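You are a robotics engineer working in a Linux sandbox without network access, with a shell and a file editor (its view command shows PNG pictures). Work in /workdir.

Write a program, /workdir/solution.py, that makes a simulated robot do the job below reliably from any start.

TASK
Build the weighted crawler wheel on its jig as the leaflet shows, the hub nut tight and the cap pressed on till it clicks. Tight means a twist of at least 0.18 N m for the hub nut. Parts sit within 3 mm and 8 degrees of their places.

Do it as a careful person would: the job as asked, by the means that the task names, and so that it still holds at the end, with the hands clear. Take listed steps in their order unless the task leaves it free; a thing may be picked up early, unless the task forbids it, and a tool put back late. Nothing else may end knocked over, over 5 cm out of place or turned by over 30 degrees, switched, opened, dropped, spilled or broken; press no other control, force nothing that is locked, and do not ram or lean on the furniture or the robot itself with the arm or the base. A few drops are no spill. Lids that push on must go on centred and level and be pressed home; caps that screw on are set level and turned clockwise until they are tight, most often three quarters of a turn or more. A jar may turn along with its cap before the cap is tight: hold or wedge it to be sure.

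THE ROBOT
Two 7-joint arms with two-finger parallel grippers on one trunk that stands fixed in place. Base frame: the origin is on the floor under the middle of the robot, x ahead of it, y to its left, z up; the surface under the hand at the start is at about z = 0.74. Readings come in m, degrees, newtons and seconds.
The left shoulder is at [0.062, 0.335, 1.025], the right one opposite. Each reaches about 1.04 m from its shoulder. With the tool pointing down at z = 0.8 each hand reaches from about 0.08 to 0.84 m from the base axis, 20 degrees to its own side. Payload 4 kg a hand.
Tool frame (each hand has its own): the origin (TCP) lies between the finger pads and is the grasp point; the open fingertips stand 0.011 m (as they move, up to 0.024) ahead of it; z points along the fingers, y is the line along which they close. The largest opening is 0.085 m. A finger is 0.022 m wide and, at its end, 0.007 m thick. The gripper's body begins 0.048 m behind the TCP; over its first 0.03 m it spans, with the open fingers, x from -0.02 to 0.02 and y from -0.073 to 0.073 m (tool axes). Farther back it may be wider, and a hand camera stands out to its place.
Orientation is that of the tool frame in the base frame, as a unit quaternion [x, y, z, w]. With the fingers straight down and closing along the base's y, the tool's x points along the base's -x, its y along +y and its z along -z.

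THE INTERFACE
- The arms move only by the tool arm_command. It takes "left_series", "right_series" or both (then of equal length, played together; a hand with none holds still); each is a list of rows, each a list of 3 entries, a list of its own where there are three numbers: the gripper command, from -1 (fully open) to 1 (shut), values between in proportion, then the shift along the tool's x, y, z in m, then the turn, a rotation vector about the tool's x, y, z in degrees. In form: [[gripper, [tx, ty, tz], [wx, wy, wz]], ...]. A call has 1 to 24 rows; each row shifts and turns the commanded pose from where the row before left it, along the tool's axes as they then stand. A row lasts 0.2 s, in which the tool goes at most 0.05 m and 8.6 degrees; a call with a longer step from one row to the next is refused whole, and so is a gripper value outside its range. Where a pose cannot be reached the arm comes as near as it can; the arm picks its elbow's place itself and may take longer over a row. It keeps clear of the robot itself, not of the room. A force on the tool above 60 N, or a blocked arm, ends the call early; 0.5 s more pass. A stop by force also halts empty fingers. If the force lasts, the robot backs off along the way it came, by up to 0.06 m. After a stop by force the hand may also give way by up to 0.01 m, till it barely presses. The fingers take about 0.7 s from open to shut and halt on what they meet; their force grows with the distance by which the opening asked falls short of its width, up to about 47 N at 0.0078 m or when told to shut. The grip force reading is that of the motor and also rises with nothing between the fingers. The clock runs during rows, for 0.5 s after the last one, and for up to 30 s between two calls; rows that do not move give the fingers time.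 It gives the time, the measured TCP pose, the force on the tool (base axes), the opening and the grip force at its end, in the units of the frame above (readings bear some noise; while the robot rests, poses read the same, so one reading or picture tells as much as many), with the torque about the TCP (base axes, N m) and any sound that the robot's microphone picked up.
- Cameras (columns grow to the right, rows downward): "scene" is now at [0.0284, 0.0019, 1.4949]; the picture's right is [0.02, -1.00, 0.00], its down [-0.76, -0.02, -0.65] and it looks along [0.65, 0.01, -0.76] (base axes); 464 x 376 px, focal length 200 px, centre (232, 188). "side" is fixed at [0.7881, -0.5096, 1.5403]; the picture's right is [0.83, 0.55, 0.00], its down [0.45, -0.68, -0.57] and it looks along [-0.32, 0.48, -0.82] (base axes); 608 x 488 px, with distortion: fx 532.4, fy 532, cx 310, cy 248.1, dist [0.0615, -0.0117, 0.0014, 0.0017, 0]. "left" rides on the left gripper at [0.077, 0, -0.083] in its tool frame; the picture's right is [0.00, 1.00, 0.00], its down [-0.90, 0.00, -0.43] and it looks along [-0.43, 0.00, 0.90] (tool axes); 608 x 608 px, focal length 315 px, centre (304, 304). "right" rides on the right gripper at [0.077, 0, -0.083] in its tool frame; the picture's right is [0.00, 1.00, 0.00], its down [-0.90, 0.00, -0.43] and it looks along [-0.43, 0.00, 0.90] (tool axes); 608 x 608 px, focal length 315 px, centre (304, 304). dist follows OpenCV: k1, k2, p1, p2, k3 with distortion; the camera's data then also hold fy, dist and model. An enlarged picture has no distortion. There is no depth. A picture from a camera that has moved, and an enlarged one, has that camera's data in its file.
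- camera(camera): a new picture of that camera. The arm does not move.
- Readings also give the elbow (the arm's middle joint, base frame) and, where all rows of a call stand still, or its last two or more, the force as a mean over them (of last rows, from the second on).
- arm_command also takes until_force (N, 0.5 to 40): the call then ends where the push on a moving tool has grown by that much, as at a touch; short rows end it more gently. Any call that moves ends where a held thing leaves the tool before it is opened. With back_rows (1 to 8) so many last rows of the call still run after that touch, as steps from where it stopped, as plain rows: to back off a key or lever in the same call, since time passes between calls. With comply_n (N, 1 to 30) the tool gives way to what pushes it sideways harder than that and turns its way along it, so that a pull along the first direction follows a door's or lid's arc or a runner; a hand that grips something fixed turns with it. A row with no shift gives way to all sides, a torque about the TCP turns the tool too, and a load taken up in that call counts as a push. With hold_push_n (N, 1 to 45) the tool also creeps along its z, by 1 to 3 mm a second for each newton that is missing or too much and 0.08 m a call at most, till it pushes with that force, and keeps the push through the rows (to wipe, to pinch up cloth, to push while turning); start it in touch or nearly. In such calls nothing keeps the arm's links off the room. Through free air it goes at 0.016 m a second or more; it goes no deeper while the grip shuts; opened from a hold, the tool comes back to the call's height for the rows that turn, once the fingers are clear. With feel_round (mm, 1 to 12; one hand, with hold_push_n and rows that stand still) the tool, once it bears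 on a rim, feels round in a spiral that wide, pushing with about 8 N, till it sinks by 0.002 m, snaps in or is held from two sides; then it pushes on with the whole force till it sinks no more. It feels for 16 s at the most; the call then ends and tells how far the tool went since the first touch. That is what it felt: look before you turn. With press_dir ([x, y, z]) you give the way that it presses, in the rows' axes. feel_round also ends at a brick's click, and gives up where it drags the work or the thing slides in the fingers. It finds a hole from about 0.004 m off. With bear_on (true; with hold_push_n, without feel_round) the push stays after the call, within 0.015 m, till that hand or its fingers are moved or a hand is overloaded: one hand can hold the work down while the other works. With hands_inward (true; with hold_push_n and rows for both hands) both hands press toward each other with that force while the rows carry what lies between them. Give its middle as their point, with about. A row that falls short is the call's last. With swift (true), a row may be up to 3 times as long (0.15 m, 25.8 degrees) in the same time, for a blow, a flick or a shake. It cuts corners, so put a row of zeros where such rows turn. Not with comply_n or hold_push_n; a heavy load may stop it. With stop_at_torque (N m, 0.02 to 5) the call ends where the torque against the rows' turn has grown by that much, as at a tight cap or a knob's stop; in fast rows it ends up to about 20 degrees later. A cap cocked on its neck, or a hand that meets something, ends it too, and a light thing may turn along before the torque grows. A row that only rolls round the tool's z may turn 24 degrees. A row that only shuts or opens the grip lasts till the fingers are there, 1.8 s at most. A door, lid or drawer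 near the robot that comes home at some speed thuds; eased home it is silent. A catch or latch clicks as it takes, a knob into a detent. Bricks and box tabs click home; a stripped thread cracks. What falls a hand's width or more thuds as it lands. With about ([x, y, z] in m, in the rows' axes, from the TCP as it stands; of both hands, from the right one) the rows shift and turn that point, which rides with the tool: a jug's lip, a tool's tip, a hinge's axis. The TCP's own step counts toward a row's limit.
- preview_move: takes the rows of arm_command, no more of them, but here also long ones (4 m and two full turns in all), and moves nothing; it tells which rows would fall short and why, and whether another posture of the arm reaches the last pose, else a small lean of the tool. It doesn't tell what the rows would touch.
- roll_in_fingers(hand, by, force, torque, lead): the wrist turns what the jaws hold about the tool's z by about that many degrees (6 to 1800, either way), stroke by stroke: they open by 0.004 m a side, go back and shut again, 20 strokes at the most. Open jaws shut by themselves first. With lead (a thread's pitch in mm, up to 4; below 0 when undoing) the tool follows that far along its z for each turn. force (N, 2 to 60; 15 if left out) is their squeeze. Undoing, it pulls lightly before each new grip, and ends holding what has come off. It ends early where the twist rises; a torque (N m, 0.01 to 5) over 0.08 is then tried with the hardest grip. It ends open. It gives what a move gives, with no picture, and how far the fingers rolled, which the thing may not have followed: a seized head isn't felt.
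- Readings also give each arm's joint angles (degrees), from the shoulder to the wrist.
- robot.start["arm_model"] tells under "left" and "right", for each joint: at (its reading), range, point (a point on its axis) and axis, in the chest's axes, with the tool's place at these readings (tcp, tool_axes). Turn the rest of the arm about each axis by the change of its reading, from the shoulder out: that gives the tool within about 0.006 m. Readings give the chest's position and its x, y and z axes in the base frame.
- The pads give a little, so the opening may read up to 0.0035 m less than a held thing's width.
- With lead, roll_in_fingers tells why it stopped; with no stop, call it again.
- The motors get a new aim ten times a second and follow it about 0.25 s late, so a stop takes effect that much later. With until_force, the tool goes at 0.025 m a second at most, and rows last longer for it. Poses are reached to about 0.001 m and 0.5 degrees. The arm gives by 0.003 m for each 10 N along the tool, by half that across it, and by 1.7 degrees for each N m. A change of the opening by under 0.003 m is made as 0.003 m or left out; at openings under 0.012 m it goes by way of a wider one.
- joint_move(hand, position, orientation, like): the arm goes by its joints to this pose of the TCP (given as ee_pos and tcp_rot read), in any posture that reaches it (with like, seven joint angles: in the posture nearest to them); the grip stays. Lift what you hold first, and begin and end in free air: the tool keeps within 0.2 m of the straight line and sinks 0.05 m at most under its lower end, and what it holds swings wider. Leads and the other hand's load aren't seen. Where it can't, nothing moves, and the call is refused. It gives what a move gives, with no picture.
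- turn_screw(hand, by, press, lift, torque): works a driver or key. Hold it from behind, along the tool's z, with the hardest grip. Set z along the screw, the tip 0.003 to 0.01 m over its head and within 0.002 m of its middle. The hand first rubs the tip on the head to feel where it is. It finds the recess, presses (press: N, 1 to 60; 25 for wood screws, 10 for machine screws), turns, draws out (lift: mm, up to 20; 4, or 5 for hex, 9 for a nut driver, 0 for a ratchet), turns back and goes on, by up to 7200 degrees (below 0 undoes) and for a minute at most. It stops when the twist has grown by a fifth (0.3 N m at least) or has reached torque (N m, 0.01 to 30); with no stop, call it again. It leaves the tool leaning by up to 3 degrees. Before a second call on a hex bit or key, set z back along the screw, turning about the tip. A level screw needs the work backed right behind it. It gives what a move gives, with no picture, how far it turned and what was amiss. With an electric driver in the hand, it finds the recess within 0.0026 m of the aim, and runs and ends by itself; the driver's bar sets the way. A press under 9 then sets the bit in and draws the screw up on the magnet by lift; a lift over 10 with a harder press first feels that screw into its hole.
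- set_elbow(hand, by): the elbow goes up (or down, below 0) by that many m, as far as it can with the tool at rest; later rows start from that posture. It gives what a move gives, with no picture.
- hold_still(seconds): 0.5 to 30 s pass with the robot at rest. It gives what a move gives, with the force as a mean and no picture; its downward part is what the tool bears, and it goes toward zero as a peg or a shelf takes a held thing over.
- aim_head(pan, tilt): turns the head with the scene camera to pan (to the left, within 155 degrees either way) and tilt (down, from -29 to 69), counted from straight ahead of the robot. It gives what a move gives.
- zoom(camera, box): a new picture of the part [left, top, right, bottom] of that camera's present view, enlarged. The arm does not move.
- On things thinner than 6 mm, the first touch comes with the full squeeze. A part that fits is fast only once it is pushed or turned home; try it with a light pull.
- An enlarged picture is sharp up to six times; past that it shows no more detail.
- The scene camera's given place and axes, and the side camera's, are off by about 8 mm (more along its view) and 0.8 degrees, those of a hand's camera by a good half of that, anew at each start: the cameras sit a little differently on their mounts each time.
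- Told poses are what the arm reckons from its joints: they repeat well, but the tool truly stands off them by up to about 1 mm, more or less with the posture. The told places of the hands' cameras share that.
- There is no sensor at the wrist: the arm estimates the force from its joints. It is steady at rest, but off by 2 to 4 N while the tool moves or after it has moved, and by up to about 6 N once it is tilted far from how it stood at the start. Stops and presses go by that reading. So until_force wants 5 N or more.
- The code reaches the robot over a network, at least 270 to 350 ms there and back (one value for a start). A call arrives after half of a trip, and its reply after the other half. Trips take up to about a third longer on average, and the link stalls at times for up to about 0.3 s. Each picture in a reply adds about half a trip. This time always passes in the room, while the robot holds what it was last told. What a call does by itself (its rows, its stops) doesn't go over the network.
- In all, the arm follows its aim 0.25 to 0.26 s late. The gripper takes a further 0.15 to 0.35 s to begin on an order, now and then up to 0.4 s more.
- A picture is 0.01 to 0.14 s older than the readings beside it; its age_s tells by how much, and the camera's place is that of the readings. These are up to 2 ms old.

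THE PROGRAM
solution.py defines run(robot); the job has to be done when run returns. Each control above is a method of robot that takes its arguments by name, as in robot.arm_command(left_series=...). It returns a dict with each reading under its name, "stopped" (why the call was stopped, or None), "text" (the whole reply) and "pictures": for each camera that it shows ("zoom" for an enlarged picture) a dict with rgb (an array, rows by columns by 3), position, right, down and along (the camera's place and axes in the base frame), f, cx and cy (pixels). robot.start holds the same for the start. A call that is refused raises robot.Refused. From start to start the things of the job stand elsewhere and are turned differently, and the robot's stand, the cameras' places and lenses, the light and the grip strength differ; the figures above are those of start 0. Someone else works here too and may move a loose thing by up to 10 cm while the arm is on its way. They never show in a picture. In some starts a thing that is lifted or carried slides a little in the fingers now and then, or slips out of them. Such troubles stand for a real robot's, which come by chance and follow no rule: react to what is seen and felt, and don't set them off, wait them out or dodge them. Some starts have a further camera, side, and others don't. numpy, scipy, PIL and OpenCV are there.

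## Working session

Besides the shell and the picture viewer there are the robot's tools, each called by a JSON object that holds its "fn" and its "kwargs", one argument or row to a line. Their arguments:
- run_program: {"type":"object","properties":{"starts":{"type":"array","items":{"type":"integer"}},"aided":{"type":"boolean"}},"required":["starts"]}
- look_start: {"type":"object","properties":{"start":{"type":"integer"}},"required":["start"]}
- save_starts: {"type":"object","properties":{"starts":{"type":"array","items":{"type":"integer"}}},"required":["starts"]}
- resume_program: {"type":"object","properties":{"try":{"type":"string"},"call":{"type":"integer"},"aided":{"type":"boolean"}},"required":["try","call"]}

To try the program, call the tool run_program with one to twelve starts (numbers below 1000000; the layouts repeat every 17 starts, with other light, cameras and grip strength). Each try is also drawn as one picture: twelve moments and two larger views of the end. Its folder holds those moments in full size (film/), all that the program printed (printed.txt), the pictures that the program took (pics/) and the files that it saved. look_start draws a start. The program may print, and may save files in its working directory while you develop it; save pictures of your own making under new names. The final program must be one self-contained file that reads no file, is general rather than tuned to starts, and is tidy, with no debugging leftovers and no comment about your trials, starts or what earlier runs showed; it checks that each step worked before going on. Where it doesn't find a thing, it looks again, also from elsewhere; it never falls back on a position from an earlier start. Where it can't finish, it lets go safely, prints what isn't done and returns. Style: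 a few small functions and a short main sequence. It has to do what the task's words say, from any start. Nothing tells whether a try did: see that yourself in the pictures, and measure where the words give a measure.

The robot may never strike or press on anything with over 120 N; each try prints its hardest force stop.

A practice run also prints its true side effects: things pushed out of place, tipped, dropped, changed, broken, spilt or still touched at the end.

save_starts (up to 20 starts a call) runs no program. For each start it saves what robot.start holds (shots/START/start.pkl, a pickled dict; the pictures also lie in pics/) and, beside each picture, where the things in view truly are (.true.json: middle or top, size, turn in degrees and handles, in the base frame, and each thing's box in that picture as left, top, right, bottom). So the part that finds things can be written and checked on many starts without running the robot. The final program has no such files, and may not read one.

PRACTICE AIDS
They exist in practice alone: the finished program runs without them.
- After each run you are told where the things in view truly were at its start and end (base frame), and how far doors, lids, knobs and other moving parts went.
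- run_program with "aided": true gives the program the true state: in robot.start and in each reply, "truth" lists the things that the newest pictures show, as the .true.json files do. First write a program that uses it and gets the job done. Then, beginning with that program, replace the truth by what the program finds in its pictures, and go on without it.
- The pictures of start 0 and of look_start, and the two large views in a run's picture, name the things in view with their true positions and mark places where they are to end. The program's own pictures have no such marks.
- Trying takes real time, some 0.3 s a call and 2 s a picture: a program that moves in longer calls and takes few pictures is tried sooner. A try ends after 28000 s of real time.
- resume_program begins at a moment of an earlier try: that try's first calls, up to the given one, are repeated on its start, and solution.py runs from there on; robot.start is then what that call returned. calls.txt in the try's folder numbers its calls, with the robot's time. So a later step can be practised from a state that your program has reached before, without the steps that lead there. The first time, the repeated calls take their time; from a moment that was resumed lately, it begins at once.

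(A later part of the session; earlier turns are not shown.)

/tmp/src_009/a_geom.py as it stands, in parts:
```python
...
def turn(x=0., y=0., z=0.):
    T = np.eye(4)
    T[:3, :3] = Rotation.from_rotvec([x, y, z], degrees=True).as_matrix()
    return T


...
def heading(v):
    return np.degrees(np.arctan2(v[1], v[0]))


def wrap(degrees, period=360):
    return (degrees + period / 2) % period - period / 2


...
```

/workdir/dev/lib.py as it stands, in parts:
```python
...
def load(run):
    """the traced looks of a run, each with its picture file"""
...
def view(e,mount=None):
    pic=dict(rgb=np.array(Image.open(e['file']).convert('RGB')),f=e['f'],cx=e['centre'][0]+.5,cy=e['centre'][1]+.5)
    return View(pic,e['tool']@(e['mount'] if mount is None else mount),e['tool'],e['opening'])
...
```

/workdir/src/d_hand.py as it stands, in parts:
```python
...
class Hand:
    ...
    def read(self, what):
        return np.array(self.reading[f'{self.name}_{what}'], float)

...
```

```bash
cd /workdir && cat src/g_plan.py src/h_work.py src/i_main.py
```

```text
# ---------------------------------------------------------------- choosing a grasp

Plan = collections.namedtuple('Plan', 'cost hand grasp goal')
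YAWS = np.array([turn(z=a) for a in range(0, 360, 15)])
HOVER = 60.


def lying(T):
    return 55 < tilt_of(T) < 125


def way_out(T):
    """The direction in which a part at that pose is lifted, and from which it is approached."""
    return UP if lying(T) else T[:3, 2] * np.sign(T[2, 2])


@functools.cache
def grasps(kind, slant):
    """Tool poses in the part's frame that hold it well, at about that slant to its axis, and the cost of each."""
    leans = sorted({side * (slant + lean) for side in (1, -1) for lean in range(-32, 33, 8)})
    offsets = [0] if kind.wall else range(-8, 9) if slant else (0, 3, -3, 6, -6)
    balls, tip, found = hand_balls(kind.width + kind.gap), tip_ahead(kind.width), []
    band = np.arange(*kind.band, 0.25)[:, None] * UP
    for lean, offset, rise in itertools.product(leans, offsets, range(-10, 3, 2) if slant else (0, 1.5, 3)):
        T = shift(offset, kind.wall, kind.floor + rise + 11 * abs(np.sin(np.radians(lean)))) @ turn(y=lean) @ DOWN @ shift(z=-tip)
        x, _, z = apply(inv(T), band).T
        contact = 0.25 * np.sum((abs(x) < 10.5) & (z < tip))
        if contact > 2.5 and np.min(kind.shape.distance(apply(T, balls[:, :3])) - balls[:, 3]) > 0.8:
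            found.append((T, 20 / min(contact, 10) + abs(abs(lean) - slant) / 25 + abs(offset) / 10))
    costs = np.array([cost for _, cost in found])
    return np.array([T for T, _ in found]), costs - costs.min()


def plan_move(scene, hands, part, goals):
    """The best way for one hand to take the part and put it at one of the goals."""
    kind, plans = part.kind, [Plan(np.inf, hands[0], None, None)]
    tools, own_costs = grasps(kind, 45 * int(lying(part.pose)) + 45 * int(lying(goals[0])))

    def costs(hand, pose, chosen, opening):
        """For each grasp and each turn about the part's axis that differs for its seat: the least cost, and its yaw."""
        poses = pose @ YAWS @ tools[chosen, None]
        cost = 4 * hand.strain(poses) + hand.strain(shift(z=HOVER) @ poses)
        cost[cost < 30] += scene.risk(poses[cost < 30], opening, part)
        cost = cost.reshape(len(chosen), -1, kind.symmetry // 15)
        return cost.min(1), cost.argmin(1) * cost.shape[2] + np.arange(cost.shape[2])

    for hand in hands:
        pick, pick_yaws = costs(hand, part.pose, np.arange(len(tools)), kind.width + kind.gap)
        pick += own_costs[:, None]
        chosen = np.argsort(pick.min(1))[:120]
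        for goal in goals:
            place, place_yaws = costs(hand, goal, chosen, kind.width + 5)
            total = pick[chosen] + place + (goal[2, 3] - goals[0][2, 3]) / 2
            k, n = np.unravel_index(total.argmin(), total.shape)
            taken, put = YAWS[pick_yaws[chosen[k], n]], YAWS[place_yaws[k, n]]
            plans.append(Plan(total[k, n], hand, taken @ tools[chosen[k]], goal @ put @ inv(taken)))
    return min(plans, key=lambda plan: plan.cost)


def free_spots(scene, part):
    """Poses on the board where the part can be put down, the roomiest spots first."""
    spots = np.array([scene.at(x, y, BOARD) for x in (-70, -35, 0, 35) for y in range(-200, 201, 25)])
    around = spots[:, None] + np.vstack([circle(r, 12 + r / 3)[::4, :3] for r in (1, 15, 30, 45)])
    rooms, best = np.minimum(scene.room(around, part) - (around - spots[:, None])[..., 2], 0).sum(1) - abs(spots - scene.at())[:, 1] / 100, []
    for spot in spots[np.argsort(-rooms)]:
        if len(best) < 3 and all(norm(spot - other) > 60 for other in best):
            best.append(spot)
    return best


def plan_next(scene, hands, part):
    """The part's next move: to its seat, or upright onto the board if it lies; by way of a stop where that is easier."""
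    goals, spots = scene.free_seats(part.kind), free_spots(scene, part)
    stops = [shift(*spot) for spot in spots]
    if lying(part.pose):
        goals = [shift(z=drop) @ stop for stop in stops[:2] for drop in (0, 3, 6, 9)]
        stops = [laid(part.kind.shape, turn(z=a) @ turn(y=90), spots[0], scene.ground) for a in range(0, 360, 45)]
    plans = [plan_move(scene, hands, part, goals)]
    later = Scene(scene.plate, scene.fitted, [other for other in scene.loose if other is not part])
    for stop in stops if plans[0].cost > 8 else []:
        first = plan_move(scene, hands, part, [stop])
        plans.append(first._replace(cost=first.cost + plan_move(later, hands, part._replace(pose=stop), goals).cost + 1))
    return min(plans, key=lambda plan: plan.cost)


# ---------------------------------------------------------------- finding, carrying and fitting parts

class Worker:
    """Works with one hand at a time; the other one waits beside the trunk."""

    def __init__(self, robot):
        self.robot, self.hands = robot, [Hand(robot, 'left'), Hand(robot, 'right')]
        self.hand, self.scene, self.load, self.origin, self.troubled = None, Scene(None), None, None, False

    def get_ready(self):
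        for hand in self.hands:
            park(hand)
        rough = find_jig(self.robot, self.hands)
        for hand in self.hands:
            self.use(hand)
            self.scene.plate = hand.plate = calibrate(hand, rough)
            self.survey(hand.side)

    def use(self, hand):
        if self.hand not in (None, hand):
            self.rise()
            park(self.hand)
        self.hand, self.scene.plate = hand, hand.plate

    def spare_room(self, tools):
        """For each tool pose, how far the hand and its load are from the known things and from the surroundings."""
        balls = hand_balls(self.hand.opening)
        if self.load:
            balls = np.vstack([balls, np.pad(apply(self.load.pose, self.load.kind.shape.hull[::3]), ((0, 0), (0, 1)))])
        points = apply(tools, balls[:, :3])
        return (self.scene.room(points) - balls[:, 3]).min(-1), (self.scene.elbow_room(points) - balls[:, 3]).min(-1)

    def travel(self, goal, exact=True):
        """Go to the goal: up, across at a height that clears everything, and down."""
        def raised(poses):
            return np.array([shift(z=max(0, height - T[2, 3])) @ T for T in poses])

        hand = self.hand
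        distance, rotation = norm((goal - hand.pose)[:3, 3]), sum(norm(rotvec(inv(a) @ b)) for a, b in itertools.pairwise([hand.pose] + hand.way(goal)))
        way = [hand.pose] + hand.way(goal, int(distance / 15 + rotation / 8) + 1)
        allowed = min(0, *self.spare_room(np.array([hand.pose, goal]))[1])
        for height in min(goal[2, 3], hand.pose[2, 3]) + np.arange(0, 160, 8):
            room, spare = self.spare_room(raised(way))
            if room.min() > 10 and spare.min() >= allowed:
                break
        poses = list(raised([hand.pose] + hand.way(goal, int(max(distance / 38, rotation / 8)) + 1))) + [goal]
        failure = hand.follow([T for T, before in zip(poses, [hand.pose] + poses) if norm(T - before) > 1e-6], rest=2)
        if failure and (exact or hand.reading['stopped']):
            raise Trouble(failure)
        hand.raise_elbow()

    def rise(self, height=HOVER):
        self.hand.follow([shift(z=height) @ self.hand.pose], rest=0)

    def watch(self, point, distance, roll, offset, radius):
        self.travel(outlook(self.hand, point, distance, roll, offset=offset), exact=False)
        return self.hand.look(point, radius)

    def survey(self, side, roll=50, reach=0.):
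        """Look over one half of the board."""
        for x, y in (75, 65), (75, 195), (-75, 195), (-75, 65):
            self.scene.scan(self.watch(self.scene.at(x, side * y, BOARD), 280 + 2 * reach, roll, (0, -0.3), 120 + reach), reach)

    def sightings(self, kind):
        return sorted((part for part in self.scene.loose if part.kind is kind), key=lambda part: -part.share)

    def find(self, kind):
        """The clearest loose part of that kind; the table is searched again while none is known."""
        for roll, reach in (50, 0), (130, 40), (200, 100):
            for hand in sorted(self.hands, key=lambda hand: hand is not self.hand):
                if not self.sightings(kind):
                    self.use(hand)
                    self.survey(hand.side, roll, reach)
        if not self.sightings(kind):
            raise Stuck(f'no loose {kind.name} was found')
        return self.sightings(kind)[0]

    def replace(self, old, new=None):
        self.scene.loose = [part for part in self.scene.loose if part is not old] + ([new] if new else [])
        return new

    def close_up(self, part):
        others = [other for other in self.scene.wheel + self.scene.loose if other is not part]
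        return self.hand.look(middle(part.kind.shape, part.pose), 1.2 * part.kind.shape.radius + 18).among(others)

    def inspect(self, part):
        """Look at the part and its neighbours anew, then at the part from two sides: gives it, exactly placed, and a view."""
        kind, place = part.kind, middle(part.kind.shape, part.pose)
        self.scene.scan(self.watch(place, 260, 50, (0, -0.3), 125), 100)
        part = min(self.sightings(kind), key=lambda seen: norm(seen.pose[:3, 3] - place), default=None)
        if part is None or norm(part.pose[:3, 3] - place) > 130:
            raise Trouble(f'the {kind.name} is not where it was')
        views, place = [self.close_up(part)], middle(kind.shape, part.pose)
        self.travel(outlook(self.hand, place, 180, 140, offset=(0, 0)), exact=False)
        views.append(self.close_up(part))
        guesses = [part.pose] + search(kind.shape, self.scene.resting(kind, place), views[1], 8, 4)
        pose, share = max((fit(kind.shape, T, views, [5, 5, 3, 8, 8, 8], 1.5) for T in guesses), key=lambda result: result[1])
        if share < 0.35:
            self.replace(part)
            raise Trouble(f'what looked like the {kind.name} is not')
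        return self.replace(part, Part(kind, pose, share)), views[1]

    def choose(self, kind):
        """Inspect a part of that kind with the hand that is to take it: gives the part, a view of it and the plan."""
        part = self.find(kind)
        plan = plan_next(self.scene, self.hands, part)
        for hands in self.hands, None:
            self.use(plan.hand)
            part, view = self.inspect(part)
            plan = plan_next(self.scene, hands or [self.hand], part)
            if plan.hand is self.hand:
                return part, view, plan

    def pick(self, part, view, plan):
        hand, kind = self.hand, part.kind
        hand.open_to(kind.width + kind.gap)
        self.travel(shift(*HOVER * way_out(part.pose)) @ part.pose @ plan.grasp)
        pose, share = fit(kind.shape, part.pose, [view, self.close_up(part)], [1, 1, 0.5, 1.5, 1.5, 2])
        if share < 0.3:
            raise Trouble(f'the {kind.name} is not where it was')
        tool = pose @ plan.grasp
        hand.move(shift(*25 * way_out(pose)) @ tool, rest=0)
        hand.move(tool, step=5, until_force=12)
        hand.open_to(kind.width - kind.squeeze)
        self.load, self.origin = Part(kind, inv(plan.grasp)), pose
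        if not self.holding():
            raise Trouble(f'the fingers missed the {kind.name}')
        self.replace(part)
        hand.move(shift(*20 * way_out(pose)) @ tool, step=10, rest=0)

    def holding(self):
        return self.load is not None and -3.5 < self.hand.opening - self.load.kind.width < 4

    def check_load(self):
        """Measure how the load sits in the fingers: as before, unless the picture shows that it slid."""
        hand, (kind, held, _) = self.hand, self.load
        if not self.holding():
            raise Trouble(f'the {kind.name} slipped out')
        view = hand.look(middle(kind.shape, hand.pose @ held), 1.2 * kind.shape.radius + 18)
        before = hand.pose @ held
        pose, share = fit(kind.shape, before, [view], [0.3, 0.5, 0.2, 1, 1.5, 1], 1, hand.pose)
        pivot = shift(z=tip_ahead(kind.width) - 4)
        swung = [hand.pose @ pivot @ shift(z=z) @ turn(y=a) @ inv(pivot) @ held for z in (0, 3) for a in range(-18, 19, 6)]
        for guess in search(kind.shape, swung, view, 7, 3):
            other, better = fit(kind.shape, guess, [view], [2, 0.5, 2, 1, 4, 1], 1, hand.pose)
            if better > share + 0.15:
                pose, share = other, better - 0.14
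        self.load = Part(kind, inv(hand.pose) @ pose, share)

    def locate(self, shape, T, reach):
        """The level move that takes a shape on the jig from pose T to where the hand, in its present posture, sees it."""
        view = self.hand.look(middle(shape, T), 1.2 * shape.radius + 15 + reach)
        view.among([part for part in self.scene.wheel[1:] if part.kind.shape is not shape])
        if self.load:
            view.blockers.append(self.load._replace(pose=self.hand.pose @ self.load.pose))
        guesses = [T] + search(shape, [T @ turn(z=a) for a in (0, -4, 4)], view, reach, 2)
        pose, share = max((fit(shape, guess, [view], [1, 1, 0.1, 0.05, 0.05, 2], 1) for guess in guesses), key=lambda result: result[1])
        return pose @ inv(T) if share > 0.4 else np.eye(4)

    def check_seat(self, kind, seat):
        """The seat as it is seen from above it, by the peg, the inner rim or the stud."""
        plate = self.scene.plate
        if kind is INNER_RIM:
            return self.locate(PEG, plate @ shift(z=PEG_HEIGHT), 3) @ seat
        return self.locate(INNER if kind in (BRASS_WEIGHT, LOCK_RING) else STUD, plate, 3) @ seat

    def check_jig(self):
        """Follow the jig, if its board has been pushed."""
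        marks = [(part.kind.shape, part.pose) for part in self.scene.wheel if part.kind in LARGE_KINDS]
        shape, T = marks[-1] if marks else (PEG, self.scene.plate @ shift(z=PEG_HEIGHT))
        self.travel(outlook(self.hand, middle(shape, T), 200, 60), exact=False)
        moved = (self.locate(shape, T, 25) @ T - T)[:2, 3]
        if norm(moved) > 2:
            for hand in self.hands:
                hand.plate = shift(*moved) @ hand.plate
            self.use(self.hand)

    def lower(self, goal):
        """Lower the load to the goal, or till it touches something; gives how far above the goal it stopped."""
        tool = goal @ inv(self.load.pose)
        self.hand.follow([shift(z=-1.5) @ tool], step=2.5, until_force=8)
        if not self.holding():
            raise Trouble(f'the {self.load.kind.name} slipped out')
        return (self.hand.measured() - tool)[2, 3]

    def set_down(self, goal):
        """Put the load down on the table."""
        self.travel(shift(z=30) @ goal @ inv(self.load.pose))
        self.check_load()
        self.hand.move(shift(z=8) @ goal @ inv(self.load.pose))
        self.lower(goal)
        self.scene.loose.append(Part(self.load.kind, goal))
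        self.let_go()

    def insert(self, seat):
        """Line the load up with its seat by sight and lower it in; if it lands on an edge, lift it and try a little aside."""
        hand, kind = self.hand, self.load.kind
        entry = 10 if kind in (INNER_RIM, BRASS_WEIGHT) else self.scene.at(z=INNER.height)[2] - seat[2, 3]
        tool = seat @ inv(self.load.pose)
        forward = unit(tool[:3, 0] * [1, 1, 0])
        aside = kind.shape.radius + 12 if kind in LARGE_KINDS else 0
        self.travel(shift(*(entry + 35) * UP - aside * forward) @ tool, exact=False)
        self.check_load()
        seat = self.check_seat(kind, seat)
        self.travel(shift(z=entry + 14) @ seat @ inv(self.load.pose))
        for nudge in 0, 0.8, -0.8, 1.6, -1.6:
            self.check_load()
            goal = shift(*nudge * forward) @ seat
            hand.move(shift(z=entry + 3) @ goal @ inv(self.load.pose))
            if self.lower(goal) < 2.5:
                return self.let_go()
            hand.move(shift(z=entry + 6) @ goal @ inv(self.load.pose), step=5)
        raise Trouble(f'the {kind.name} does not go into its seat')

    def let_go(self):
        hand = self.hand
        hand.open_to(hand.opening + 6)
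        self.load = None
        self.rise(max(30, self.scene.at(z=85)[2] - lowest(hand.pose, hand.opening)))

    def examine(self, kind, seats):
        """Look at the seats from two sides: gives the part of that kind that stands best at one of them, and that seat."""
        views, place, found = [], self.scene.at(z=(middle(kind.shape, seats[0]) - self.scene.at())[2]), []
        radius = kind.shape.radius + norm(kind.seats[0][:2, 3])
        for roll in sorted((55, 150), key=lambda roll: abs(roll - self.hand.posture(self.hand.pose)[4])):
            view = self.watch(place, 150 + radius, roll, (0, 0.15), 1.2 * radius + 18)
            views.append(view.among([part for part in self.scene.wheel if part.kind is not kind or len(kind.seats) > 1]))
        for seat in seats:
            for T in [seat] + search(kind.shape, [shift(z=z) @ seat for z in (0, 3, 6, 10, 20)], views[1], 2, 3):
                pose, share = fit(kind.shape, T, views, [1, 1, 2, 3, 3, 3])
                found.append((Part(kind, pose, share * any(kind.coloured_like(view.colour(kind.shape, pose)) for view in views)), seat))
        return max(found, key=lambda item: item[0].share)

    def confirm(self, kind):
        """Tell whether one more part of that kind is in its seat, and note it."""
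        part, seat = self.examine(kind, self.scene.free_seats(kind))
        if seated(part, seat):
            self.scene.fitted.append(Part(kind, inv(self.scene.plate) @ seat))
        elif part.share > 0.45:
            self.scene.loose.append(part)
        return seated(part, seat)

    def fit_part(self, kind):
        """Make the next move with a part of that kind; tells whether it is now in its seat."""
        if self.troubled and self.confirm(kind):
            return True
        part, view, plan = self.choose(kind)
        self.pick(part, view, plan)
        if norm((plan.goal - self.scene.plate)[:2, 3]) > 30:
            self.set_down(plan.goal)
            return False
        self.insert(plan.goal)
        if not self.confirm(kind):
            raise Trouble(f'the {kind.name} does not sit in its seat')
        return True

    def get_clear(self):
        """Empty the hand; a part that is still held goes back to where it was taken from."""
        self.hand.look()
        if self.holding():
            self.set_down(self.origin)
        else:
            self.let_go()

    def attempt(self, step, *arguments):
        """Repeat a step till it tells that it is done."""
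        for _ in range(8):
            try:
                if self.troubled:
                    self.get_clear()
                    self.check_jig()
                done, self.troubled = step(*arguments), False
                if done:
                    return
            except Trouble as trouble:
                print(f'Trying again: {trouble}.')
                self.troubled = True
        raise Stuck('it did not work in several tries')

    def over_stud(self, level, opening):
        """With the hand that reaches it best, the upright tool pose whose fingertips are round the stud at that level."""
        point = self.scene.at(z=level + tip_ahead(opening))
        self.use(min(self.hands, key=lambda hand: hand.strain(placed(facing(hand, point, 150), point)) - 0.1 * (hand is self.hand)))
        point = self.scene.at(z=level + tip_ahead(opening))
        return placed(facing(self.hand, point, 150), point)

    def tighten_nut(self):
        """Run the nut down its thread, putting the hand back in line after every few strokes; tells whether it is tight."""
        tool = self.over_stud(NUT_HOME + 3, HUB_NUT.width)
        hand, home = self.hand, self.scene.plate @ shift(z=NUT_HOME)
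        nut, _ = self.examine(HUB_NUT, [shift(z=2) @ home])
        tool = shift(*(middle(NUT, nut.pose) - home[:3, 3])[:2]) @ tool
        hand.open_to(HUB_NUT.width + 10)
        self.travel(shift(z=25) @ tool)
        for _ in range(12):
            hand.move(tool, step=5, until_force=12)
            hand.reading = self.robot.roll_in_fingers(hand=hand.name, by=420, force=20, torque=NUT_TORQUE, lead=1)
            stopped = hand.reading['stopped']
            hand.open_to(HUB_NUT.width + 10)
            hand.look(middle(NUT, home), 25)
            if stopped:
                break
        self.rise(35)
        return 'torque' in (stopped or '') and seated(*self.examine(HUB_NUT, [home]), 1)

    def press_cap(self):
        """Press on the cap with the shut fingertips, harder and harder; tells whether it clicked home."""
        tool = self.over_stud(CAP_HOME + CAP.height, 0)
        hand, home = self.hand, self.scene.plate @ shift(z=CAP_HOME)
        hand.open_to(1)
        self.travel(shift(z=20) @ tool)
        hand.follow([tool], step=2.5, until_force=6)
        for force in 15, 25, 35, 45:
            if not self.clicked():
                hand.play(hand.still(8), hold_push_n=force)
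        hand.look()
        self.rise(30)
        hand.open_to(40)
        return seated(*self.examine(HUB_CAP, [home]), 1) and self.clicked()

    def clicked(self):
        return any(word in hand.sounds for hand in self.hands for word in ('snap', 'click'))


def seated(part, goal, margin=2.):
    error = middle(part.kind.shape, part.pose) - middle(part.kind.shape, goal)
    return part.share > 0.3 and norm(error[:2]) < 3.5 and -3 < error[2] < margin and tilt_of(part.pose) < 5


NUT_TORQUE = 0.3


# ---------------------------------------------------------------- the job

STACK = [INNER_RIM] + [BRASS_WEIGHT] * 4 + [LOCK_RING, CRAWLER_TYRE, OUTER_RIM, HUB_WASHER, HUB_NUT]


def run(robot):
    worker = Worker(robot)
    steps = [(f'fit the {kind.name}', worker.fit_part, kind) for kind in STACK]
    steps += [('tighten the hub nut', worker.tighten_nut), ('fit the hub cap', worker.fit_part, HUB_CAP), ('press the cap home', worker.press_cap)]
    try:
        worker.get_ready()
        while steps:
            worker.attempt(*steps[0][1:])
            steps.pop(0)
        print('The wheel is built.')
    except (Stuck, Trouble, robot.Refused) as problem:
        print(f'Stopped: {problem}. Not done: {", ".join(step[0] for step in steps)}.')
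    worker.rise()
    park(worker.hand)
```

```bash
cd /workdir && cat dev/trace.py dev/tr.sh dev/sum.sh dev/show.py dev/lib.py dev/plantest.py; cat /tmp/t7.py
```

```text
# ---- DEV tracing
import pickle, time
np.set_printoptions(precision=2, suppress=True, linewidth=200)
LOG, FITS, LINES = [], [], []
TAG = ['']
NAME = {v: k for k, v in dict(INNER=INNER, WEIGHT=WEIGHT, RING=RING, TYRE=TYRE, OUTER=OUTER, WASHER=WASHER, NUT=NUT, CAP=CAP, PEG=PEG, STUD=STUD).items()}
def note(*a):
    LINES.append(' '.join(str(x) for x in a))
_look = Hand.look
def _traced_look(self, point=None, radius=None):
    v = _look(self, point, radius)
    LOG.append(dict(tag=TAG[0], hand=self.name, tool=v.tool, mount=self.mount, opening=v.opening, f=v.f, centre=v.centre, point=point, radius=radius,
                    t=self.reading['t'], sum=int(v.rgb.astype('i8').sum()), joints=self.read('joint angles'), elbow=self.read('elbow'), plate=self.plate,
                    truth=[t for t in self.reading.get('truth', []) if 'size' in t and max(t['size']) < 0.11]))
    v.index = len(LOG) - 1
    return v
Hand.look = _traced_look
WALL = [0]
def _report(self, what):
    r = self.reading
    if r['left_elbow'][1] > WALL[0]: WALL[:] = r['left_elbow'][1], r['t']
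    extra = [l for l in r['text'].split('\n') if ':' not in l or any(w in l.lower() for w in ('sound', 'heard', 'click', 'felt', 'thud', 'roll'))]
    if r["stopped"] or extra or what:
        note('     [%s t=%.0f]' % (self.name[0], r['t']), what, (r['stopped'] or '').split('; the comm')[0].replace('the force on the tool changed by as much as was asked', 'FORCE'), extra or '', 'F', self.read('wrist_force'), 'p', self.read('ee_pos') * 1000, 'w %.1f' % self.opening)
_play = Hand.play
def _traced_play(self, rows, **o):
    s = _play(self, rows, **o)
    _report(self, o or ('grip %.1f' % ((1 - self.grip) * 42.5) if len(rows) == 1 and not any(rows[0][1]) else ''))
    return s
Hand.play = _traced_play
_fit = fit
def fit(shape, T, views, sigma, reach=1.2, axes=np.eye(4)):
    pose, share = _fit(shape, T, views, sigma, reach, axes)
    import sys
    who = sys._getframe(1)
    while who.f_code.co_name.startswith('<'): who = who.f_back
    who = who.f_code.co_name
    if who not in ('identify', 'calibrate'):
        if who in ('inspect', 'examine', 'locate') and FITS and FITS[-1]['who'] == who and FITS[-1]['views'] == [v.index for v in views]:
            if share <= FITS[-1]['share']: return pose, share
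            FITS.pop(); LINES.pop()
        if who == 'check_load' and FITS and FITS[-1]['views'] == [v.index for v in views] and share < FITS[-1]['share'] + 0.05: return pose, share
        FITS.append(dict(who=who, shape=NAME[shape], T=T, pose=pose, share=share, views=[v.index for v in views], sigma=sigma, axes=axes,
                         blockers=[(NAME[p.kind.shape], p.pose) for p in views[-1].blockers]))
        R = axes[:3, :3].T
        note('   fit#%d %s %s v%s share %.2f' % (len(FITS) - 1, who, NAME[shape], FITS[-1]['views'], share), 'at', middle(shape, pose), 'tilt %.1f' % tilt_of(pose),
             'd', R @ (middle(shape, pose) - middle(shape, T)), 'r', R @ rotvec(pose @ inv(T)))
    return pose, share
_pick = Worker.pick
def _traced_pick(self, part, view, plan):
    T = part.pose @ plan.grasp; h = plan.hand
    note('PICK', part.kind.name, h.name, 't=%.0f' % h.reading['t'], 'cost %.1f' % plan.cost, 'lean %.0f/%.0f/%.0f' % (angle(plan.grasp[:3, 2], -UP), angle(T[:3, 2], -UP), angle((plan.goal @ plan.grasp)[:3, 2], -UP)),
         'held', inv(plan.grasp)[:3, 3], 'stretch %.0f/%.0f roll %.0f/%.0f' % (h.posture(T)[1], h.posture((plan.goal @ plan.grasp))[1], h.posture(T)[4], h.posture((plan.goal @ plan.grasp))[4]), 'goal', (inv(self.scene.plate) @ plan.goal)[:3, 3])
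    return _pick(self, part, view, plan)
Worker.pick = _traced_pick
_trouble = Trouble.__init__
def _traced_trouble(self, *a):
    note('!! TROUBLE', *a); Exception.__init__(self, *a)
Trouble.__init__ = _traced_trouble
def dump(**k):
    note('max left elbow y', WALL, 'cpu %.0f' % time.process_time())
    open('trace.txt', 'w').write('\n'.join(LINES) + '\n')
    pickle.dump(dict(log=LOG, fits=FITS, **k), open('log.pkl', 'wb'))

_check_load = Worker.check_load
def _traced_check_load(self):
    before = self.load.pose
    _check_load(self)
    sh = self.load.kind.shape; d = middle(sh, self.load.pose) - middle(sh, before); r = rotvec(self.load.pose @ inv(before))
    tr = [1000 * np.array(t['centre']) - middle(sh, self.hand.pose @ self.load.pose) for t in LOG[-1]['truth'] if 'centre' in t]
    tr = min(tr, key=norm, default=None)
    note('   LOAD', 'SLID' if norm(d) > 1.2 or norm(r) > 3 else '', d, r, 'true-est', None if tr is None else self.hand.pose[:3, :3].T @ tr)
Worker.check_load = _traced_check_load
_lower = Worker.lower
def _traced_lower(self, goal):
    g = _lower(self, goal); note('   GAP %.1f' % g, 'JAM' if g > 2.5 else ''); return g
Worker.lower = _traced_lower
class _Robot:
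    def __init__(self, r): self.r = r
    def __getattr__(self, n): return getattr(self.r, n)
    def roll_in_fingers(self, **k):
        r = self.r.roll_in_fingers(**k); h = k['hand']
        note('     ROLL t=%.0f' % r['t'], r['stopped'], r.get('fingers rolled'), r.get('heard'), np.array(r[h + '_ee_pos']) * 1000, 'M', r[h + '_moment'], 'j7', r[h + '_joint angles'][6])
        return r
_run = run
def run(robot):
    try: _run(_Robot(robot))
    finally: dump()
#!/bin/bash
# tr.sh run from to
sed -n "$2,$3p" /workdir/runs/$1/trace.txt | sed 's/; the commanded pose[^F]*F/ F/; s/the force on the tool changed by as much as was asked/FORCE/; s/stopped in row/row/; s/(left hand)//; s/(right hand)//; s/{.until_force.: \([0-9]*\)}/uf\1/' | tr -s ' ' | cut -c1-${4:-200}
#!/bin/bash
for r in /workdir/runs/$1_*; do echo "== $(basename $r) $(tail -1 $r/trace.txt)"; grep -n "TROUBLE\|SLID\|JAM\|heard\|feel_round" $r/trace.txt | cut -c1-${2:-170}; done
exec(open('/workdir/dev/lib.py').read())
# usage: show.py run  f12 f13 (fits) or v12 (plain views) ; [size=..] [cols=..]
run=sys.argv[1]; d=load(run); ims=[]; opt=dict(size=400,cols=4)
for a in sys.argv[2:]:
    if '=' in a: k,x=a.split('='); opt[k]=int(x)
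    elif a[0]=='v': ims.append(draw(view(d['log'][int(a[1:])]),None,None,text=a))
    else:
        f=d['fits'][int(a[1:])]; sh=globals()[f['shape']]
        for i in (f['views'] if a[0]=='F' else f['views'][-1:]):
            v=view(d['log'][i])
            if i==f['views'][-1]: v.blockers=[Part(Kind('',globals()[n],0,0,0,0,0),T) for n,T in f['blockers']]
            ims.append(draw(v,sh,f['pose'],text='%s %.2f'%(a,f['share'])))
sheet(ims,cols=min(opt['cols'],len(ims)),size=opt['size'])
import pickle,glob,json,os,sys
from PIL import Image
for _f in sorted(glob.glob('/workdir/src/*.py')): exec(compile(open(_f).read(),_f,'exec'))
np.set_printoptions(precision=2,suppress=True,linewidth=200)
def load(run):
    """the traced looks of a run, each with its picture file"""
    d=pickle.load(open(f'/workdir/runs/{run}/log.pkl','rb'))
    cache=f'/workdir/runs/{run}/sums.pkl'
    if os.path.exists(cache): sums=pickle.load(open(cache,'rb'))
    else:
        sums={int(np.array(Image.open(f).convert('RGB')).astype('i8').sum()):f for f in sorted(glob.glob(f'/workdir/runs/{run}/pics/*.png'))}
        pickle.dump(sums,open(cache,'wb'))
    for i,e in enumerate(d['log']): e['file']=sums.get(e['sum']); e['i']=i
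    return d
def view(e,mount=None):
    pic=dict(rgb=np.array(Image.open(e['file']).convert('RGB')),f=e['f'],cx=e['centre'][0]+.5,cy=e['centre'][1]+.5)
    return View(pic,e['tool']@(e['mount'] if mount is None else mount),e['tool'],e['opening'])
def sheet(ims,out='/tmp/m.png',cols=4,size=400):
    ims=[cv2.resize(np.asarray(i),(size,size),interpolation=cv2.INTER_AREA) for i in ims]
    while len(ims)%cols: ims.append(ims[0]*0)
    Image.fromarray(np.vstack([np.hstack(ims[k:k+cols]) for k in range(0,len(ims),cols)])).save(out)
def draw(v,shape,T,im=None,colour=(0,255,0),text=None):
    im=v.rgb.copy() if im is None else im
    if T is not None:
        for p in v.outline(shape,T)[1]: cv2.circle(im,tuple(int(a) for a in np.round(p*16)),22,colour,-1,cv2.LINE_AA,4)
    if text: cv2.putText(im,text,(8,36),0,1.1,(255,255,0),2)
    return im
NAMES={'inner rim':'INNER','brass weight':'WEIGHT','green lock ring':'RING','crawler tyre':'TYRE','outer rim':'OUTER','hub washer':'WASHER','hub nut':'NUT','hub cap':'CAP'}
def truth(start):
    best={}
    for f in glob.glob(f'/workdir/shots/{start%17}/pics/*.true.json'):
        for t in json.load(open(f))['things']:
            if t['name'] in NAMES: best[(t['name'],tuple(t['centre']))]=t
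    return list(best.values())
exec(open('/workdir/dev/lib.py').read())
import time
KIND={k.shape:k for k in LARGE_KINDS+SMALL_KINDS}
class R: start=pickle.load(open('/workdir/shots/0/start.pkl','rb'))
hands=[Hand(R,'left'),Hand(R,'right')]
def desc(pl,part):
    T=part.pose@pl.grasp; A=pl.grasp
    return '%s c%.1f lean%d/%d/%d st%d/%d roll%d/%d'%(pl.hand.name[0],pl.cost,angle(A[:3,2],-UP),angle(T[:3,2],-UP),angle((pl.goal@pl.grasp)[:3,2],-UP),pl.hand.posture(T)[1],pl.hand.posture((pl.goal@pl.grasp))[1],pl.hand.posture(T)[4],pl.hand.posture((pl.goal@pl.grasp))[4])
for run in sys.argv[1:]:
    run=os.path.basename(run); n=int(run.split('start')[1]); d=load(run)
    c=f'/tmp/scene{n}.pkl'; sc=Scene(d['left'][1]@shift(z=-8)); K={k.name:k for k in KIND.values()}
    if os.path.exists(c): sc.loose=[Part(K[a],b,s) for a,b,s in pickle.load(open(c,'rb'))]
    else:
        for e in d['log']:
            if e['tag']=='survey': sc.scan(view(e))
        pickle.dump([(p.kind.name,p.pose,p.share) for p in sc.loose],open(c,'wb'))
    out=[]; t0=time.time()
    for kind in [INNER_RIM]+[BRASS_WEIGHT]*4+[LOCK_RING,CRAWLER_TYRE,OUTER_RIM,HUB_WASHER,HUB_NUT,HUB_CAP]:
        part=max((p for p in sc.loose if p.kind is kind),key=lambda p:p.share)
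        if not lying(part.pose) and len(np.unique(sc.ground(part.pose[:3,3]+circle(kind.shape.radius,0)[:,:3]).round()))==1:
            sc.loose=[p for p in sc.loose if p is not part]
            part=part._replace(pose=laid(kind.shape,turn(z=heading(part.pose[:,0])),part.pose[:3,3],sc.ground)); sc.loose.append(part)
        for k in range(5):
            t1=time.time(); pl=plan_next(sc,hands,part); g=inv(sc.plate)@pl.goal
            s=kind.name[-6:]+' '+desc(pl,part)+' at '+str(apply(inv(sc.plate),part.pose[:3,3]).round())+' axis '+str(part.pose[:3,2])+' -> '+str(g[:3,3].round())+' axis '+str(g[:3,2])+' %.0fs'%(time.time()-t1)
            sc.loose=[p for p in sc.loose if p is not part]
            if pl.cost>4 or k or norm(g[:2,3])>30: out.append(s)
            if norm(g[:2,3])<30: break
            part=Part(kind,laid(kind.shape,pl.goal,pl.goal[:3,3],sc.ground)); sc.loose.append(part)
        sc.fitted.append(Part(kind,g))
    print(n,'%.0fs'%(time.time()-t0),'\n   '.join(out))
exec(open('/workdir/dev/lib.py').read())
class R: start=pickle.load(open('/workdir/shots/0/start.pkl','rb'))
hands=[Hand(R,'left'),Hand(R,'right')]
d=load('011_start29'); L=d['log']
sc=Scene(L[35]['plate'])
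for e in L[:28]:
    if e['radius'] in (120,125): sc.scan(view(e))
sc.loose=[p for p in sc.loose if p.kind is not INNER_RIM]; sc.fitted=[Part(INNER_RIM,np.eye(4))]
sc.scan(view(L[35]),100)
for p in sc.loose: print(p.kind.name,(p.pose[:3,3]-sc.at()).round(),'%.0f %.2f'%(tilt_of(p.pose),p.share))
for part in [p for p in sc.loose if p.kind is BRASS_WEIGHT]:
    pl=plan_next(sc,hands,part); h=pl.hand; kind=part.kind; print(pl.cost,h.name)
    for T,o in ((part.pose@pl.grasp,kind.width+kind.gap),(pl.goal@pl.grasp,kind.width+5)):
        b=hand_balls(o); P=apply(T,b[:,:3]); room=sc.room(P,part)-b[:,3]; sp=sc.elbow_room(P)-b[:,3]
        print('  strain %.1f %.1f'%(h.strain(T),h.strain(shift(z=60)@T)),'risk',sc.risk(T[None],o,part),'room %.1f'%room.min(),b[room.argmin()],'spare %.0f'%sp.min(),np.array(h.posture(T)[1:]))
```

```bash
cd /workdir && grep -n "ROLL" runs/012_start34/trace.txt | cut -c1-330 | head -8; grep -n "PICK\|JAM\|TROUBLE\|INNER" runs/011_start34/trace.txt | head -30 | cut -c1-220
```

```text
2:   fit#0 inspect INNER v[27, 28] share 0.59 at [485.04 -40.98 776.8 ] tilt 6.8 d [-0.46  0.49  0.49] r [ 0.19 -1.83 -0.34]
3:PICK inner rim right t=152 cost 0.0 lean 0/7/0 held [ 0.    0.   43.47] stretch 489/631 roll 137/63 goal [0. 0. 0.]
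5:   fit#1 pick INNER v[28, 29] share 0.54 at [484.98 -40.52 777.16] tilt 7.0 d [-0.06  0.46  0.35] r [-0.   -0.15  0.  ]
8:   fit#2 check_load INNER v[30] share 0.63 at [615.45   3.16 834.19] tilt 0.1 d [-0.    0.14  0.05] r [ 0.09 -0.05  0.02]
11:   fit#4 check_load INNER v[32] share 0.63 at [615.17 -44.79 813.26] tilt 0.2 d [-0.02  0.    0.04] r [-0.    0.12 -0.  ]
14:   GAP 7.0 JAM
15:   fit#5 check_load INNER v[33] share 0.64 at [615.62 -45.39 804.78] tilt 0.5 d [-0.06 -0.02  0.04] r [-0.07  0.24 -0.  ]
18:   GAP 6.9 JAM
19:   fit#6 check_load INNER v[34] share 0.65 at [615.59 -46.18 805.95] tilt 0.3 d [-0.02  0.01  0.04] r [-0.02  0.07 -0.06]
22:   GAP 6.8 JAM
23:   fit#7 check_load INNER v[35] share 0.63 at [615.94 -44.44 805.37] tilt 0.3 d [-0.09 -0.02  0.01] r [-0.04  0.52 -0.09]
26:   GAP 7.0 JAM
27:   fit#8 check_load INNER v[36] share 0.59 at [616.43 -46.58 804.76] tilt 0.1 d [-0.03  0.    0.  ] r [ 0.04  0.31 -0.06]
28:   fit#9 check_load INNER v[36] share 0.64 at [616.41 -46.15 804.27] tilt 0.6 d [ 0.51  0.01 -2.51] r [ 0.05  0.82 -0.09]
31:   GAP 7.0 JAM
32:!! TROUBLE the inner rim does not go into its seat
33:   fit#10 check_load INNER v[38] share 0.57 at [484.4  -41.12 807.06] tilt 6.8 d [-0.04 -0.01  0.03] r [-0.1  -0.06 -0.15]
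39:   fit#12 examine INNER v[40, 41] share 0.04 at [612.49 -45.24 789.29] tilt 0.7 d [-0.   -0.05 -0.05] r [-0.69  0.27  0.25]
40:   fit#13 inspect INNER v[43, 44] share 0.56 at [485.91 -40.15 777.07] tilt 6.8 d [-0.47 -0.23  0.76] r [-0.16 -1.8   2.06]
41:PICK inner rim right t=240 cost 0.0 lean 0/7/0 held [ 0.   -0.   43.47] stretch 491/631 roll 139/123 goal [0. 0. 0.]
43:   fit#14 pick INNER v[44, 45] share 0.56 at [485.92 -39.89 777.31] tilt 7.1 d [0.   0.26 0.24] r [-0.16 -0.3   2.15]
46:   fit#15 check_load INNER v[46] share 0.57 at [573.73 -21.1  833.98] tilt 0.4 d [-0.21  0.02 -0.07] r [-0.29  0.07 -0.33]
47:   fit#16 check_load INNER v[46] share 0.64 at [572.79 -20.56 833.01] tilt 0.5 d [-0.37  0.01  0.9 ] r [-0.16  0.41 -0.26]
50:   fit#18 check_load INNER v[48] share 0.60 at [615.03 -44.8  813.38] tilt 0.1 d [-0.19 -0.01 -0.06] r [-0.07  0.24 -0.21]
51:   fit#19 check_load INNER v[48] share 0.65 at [613.68 -44.02 811.77] tilt 2.6 d [ 1.31 -0.01 -1.53] r [ 0.14 -3.2  -0.26]
56:   fit#20 examine INNER v[49, 50] share 0.79 at [615.6  -44.96 789.41] tilt 0.1 d [0.14 0.15 0.07] r [-0.05  0.04  3.78]
58:PICK brass weight right t=289 cost 1.4 lean 0/0/0 held [ 0.   0.  37.5] stretch 648/648 roll 293/153 goal [19.  0.  4.]
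66:   fit#25 locate INNER v[56] share 0.75 at [615.73 -44.86 789.35] tilt 0.0 d [0.27 0.26 0.01] r [-0.   -0.   -0.25]
76:PICK brass weight right t=334 cost 1.8 lean 0/0/0 held [ 0.  -0.  37.5] stretch 601/614 roll 101/152 goal [-19.   0.   4.]
84:   fit#34 locate INNER v[65] share 0.73 at [615.56 -45.02 789.35] tilt 0.0 d [0.09 0.09 0.01] r [-0.   -0.   -0.44]grep: runs/012_start34/trace.txt: No such file or directory
```

```bash
cd /workdir && cat > /tmp/t8.py <<'E'
exec(open('/workdir/dev/lib.py').read())
for run in sys.argv[1:]:
    d=load(run); L=d['log']
    for k,f in enumerate(d['fits']):
        if f['shape']=='INNER' and f['who'] in('inspect','pick'):
            vs=[view(L[i]) for i in f['views']]
            tr=[t for t in L[f['views'][-1]]['truth'] if t['name']=='inner rim']
            print(run,k,f['who'],'yaw %.1f'%wrap(heading(f['pose'][:,0]),90),'share %.2f'%f['share'],'true',[ (t.get('turn')) for t in tr])
            out=[]
            for a in (-12,-8,-4,0,4,8,12):
                p,s=fit(INNER,f['pose']@turn(z=a),vs,[2,2,1,3,3,8],1.2)
                out.append('%.1f:%.2f'%(wrap(heading(p[:,0]),90),s))
            print('     ',*out)
E
python3 /tmp/t8.py 011_start34 011_start31 011_start28 011_start29 011_start36 011_start40; cat runs/012_start34/printed.txt | head -8 | cut -c1-400
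```

```text
011_start34 0 inspect yaw -0.4 share 0.59 true [None]
      -10.9:0.59 -10.3:0.59 -1.6:0.57 -0.4:0.59 3.1:0.55 7.0:0.56 11.4:0.56
011_start34 1 pick yaw -0.4 share 0.54 true [None]
      -11.2:0.56 -9.7:0.58 -2.8:0.53 -0.3:0.55 2.3:0.52 7.7:0.55 11.2:0.55
011_start34 13 inspect yaw 32.3 share 0.56 true [None]
      21.0:0.56 24.7:0.57 28.4:0.57 36.9:0.67 38.5:0.77 38.8:0.77 40.2:0.70
011_start34 14 pick yaw 34.4 share 0.56 true [None]
      22.2:0.54 26.3:0.54 30.0:0.54 38.3:0.71 38.7:0.71 39.2:0.68 -43.8:0.55
011_start31 0 inspect yaw 44.9 share 0.60 true [None]
      32.9:0.47 37.9:0.50 43.8:0.65 44.9:0.64 -44.0:0.62 -38.6:0.49 -32.4:0.49
011_start31 1 pick yaw -45.0 share 0.58 true [None]
      33.6:0.53 39.2:0.56 43.8:0.68 45.0:0.67 -43.9:0.67 -38.2:0.57 -34.2:0.55
011_start28 0 inspect yaw 1.4 share 0.68 true [None]
      -9.7:0.53 -4.5:0.56 0.4:0.70 1.7:0.67 2.8:0.67 7.2:0.55 12.2:0.53
011_start28 1 pick yaw 1.3 share 0.67 true [None]
      -10.6:0.52 -4.7:0.53 0.7:0.68 1.3:0.67 2.9:0.68 8.2:0.53 13.3:0.52
011_start29 0 inspect yaw -29.7 share 0.57 true [None]
      -40.8:0.41 -35.2:0.42 -30.4:0.53 -29.6:0.55 -28.1:0.53 -23.2:0.41 -17.8:0.40
011_start29 1 pick yaw -29.3 share 0.56 true [None]
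      -40.7:0.43 -36.1:0.44 -30.2:0.59 -29.3:0.57 -27.8:0.56 -21.9:0.41 -16.8:0.40
011_start36 0 inspect yaw -2.4 share 0.73 true [None]
      -14.5:0.55 -8.5:0.58 -3.7:0.71 -2.4:0.74 -1.1:0.72 3.5:0.59 10.9:0.59
011_start36 1 pick yaw -2.3 share 0.68 true [None]
      -13.4:0.52 -9.9:0.53 -3.5:0.72 -2.3:0.72 -1.2:0.71 4.1:0.52 10.0:0.52
011_start40 0 inspect yaw 19.6 share 0.66 true [None]
      7.0:0.51 13.9:0.50 18.6:0.62 19.7:0.66 21.3:0.65 25.9:0.53 30.9:0.51
011_start40 1 pick yaw 19.6 share 0.67 true [None]
      7.1:0.51 12.8:0.51 18.7:0.66 19.6:0.67 21.2:0.65 26.0:0.53 30.6:0.52
[('rim', [0.615, -0.045, 0.789], -2.0), ('her', [0.615, -0.045, 0.802], -48.0), ('nut', [0.615, -0.045, 0.811], 173.0), ('jig', [0.615, -0.045, 0.755], -91.0)]
0.2 the twist at the wrist rose to the torque asked for 2.0 None [0.6162, -0.0453, 0.8331] [('rim', [0.615, -0.045, 0.789], -2.0), ('her', [0.615, -0.045, 0.802], -48.0), ('nut', [0.615, -0.045, 0.811], 166.0), ('jig', [0.615, -0.045, 0.755], -91.0)]
0.3 the twist at the wrist rose to the torque asked for 2.0 None [0.616, -0.0457, 0.8332] [('rim', [0.615, -0.045, 0.789], -3.0), ('her', [0.615, -0.045, 0.802], -50.0), ('nut', [0.615, -0.045, 0.811], 158.0), ('jig', [0.615, -0.045, 0.755], -91.0)]
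0.45 the twist at the wrist rose to the torque asked for 3.0 None [0.6157, -0.0456, 0.8333] [('rim', [0.615, -0.045, 0.789], -1.0), ('her', [0.615, -0.045, 0.802], -48.0), ('nut', [0.615, -0.045, 0.811], 151.0), ('jig', [0.615, -0.045, 0.755], -91.0)]
0.6 the twist at the wrist rose to the torque asked for 30.0 None [0.6152, -0.0449, 0.8336] [('rim', [0.615, -0.045, 0.789], -4.0), ('her', [0.615, -0.045, 0.802], -51.0), ('nut', [0.615, -0.045, 0.811], 140.0), ('jig', [0.615, -0.045, 0.755], -91.0)]
0.8 None 120.0 None [0.6152, -0.0451, 0.8335] [('rim', [0.615, -0.045, 0.789], -5.0), ('her', [0.615, -0.045, 0.802], -52.0), ('nut', [0.615, -0.045, 0.811], 138.0), ('jig', [0.615, -0.045, 0.755], -91.0)]
1.1 None 120.0 None [0.615, -0.044, 0.8329] [('rim', [0.615, -0.045, 0.789], -5.0), ('her', [0.615, -0.045, 0.802], -52.0), ('nut', [0.615, -0.045, 0.811], 137.0), ('jig', [0.615, -0.045, 0.755], -91.0)]
1.5 None 120.0 None [0.6149, -0.0439, 0.8329] [('rim', [0.615, -0.045, 0.789], -5.0), ('her', [0.615, -0.045, 0.802], -52.0), ('nut', [0.615, -0.045, 0.811], 136.0), ('jig', [0.615, -0.045, 0.755], -91.0)]
```

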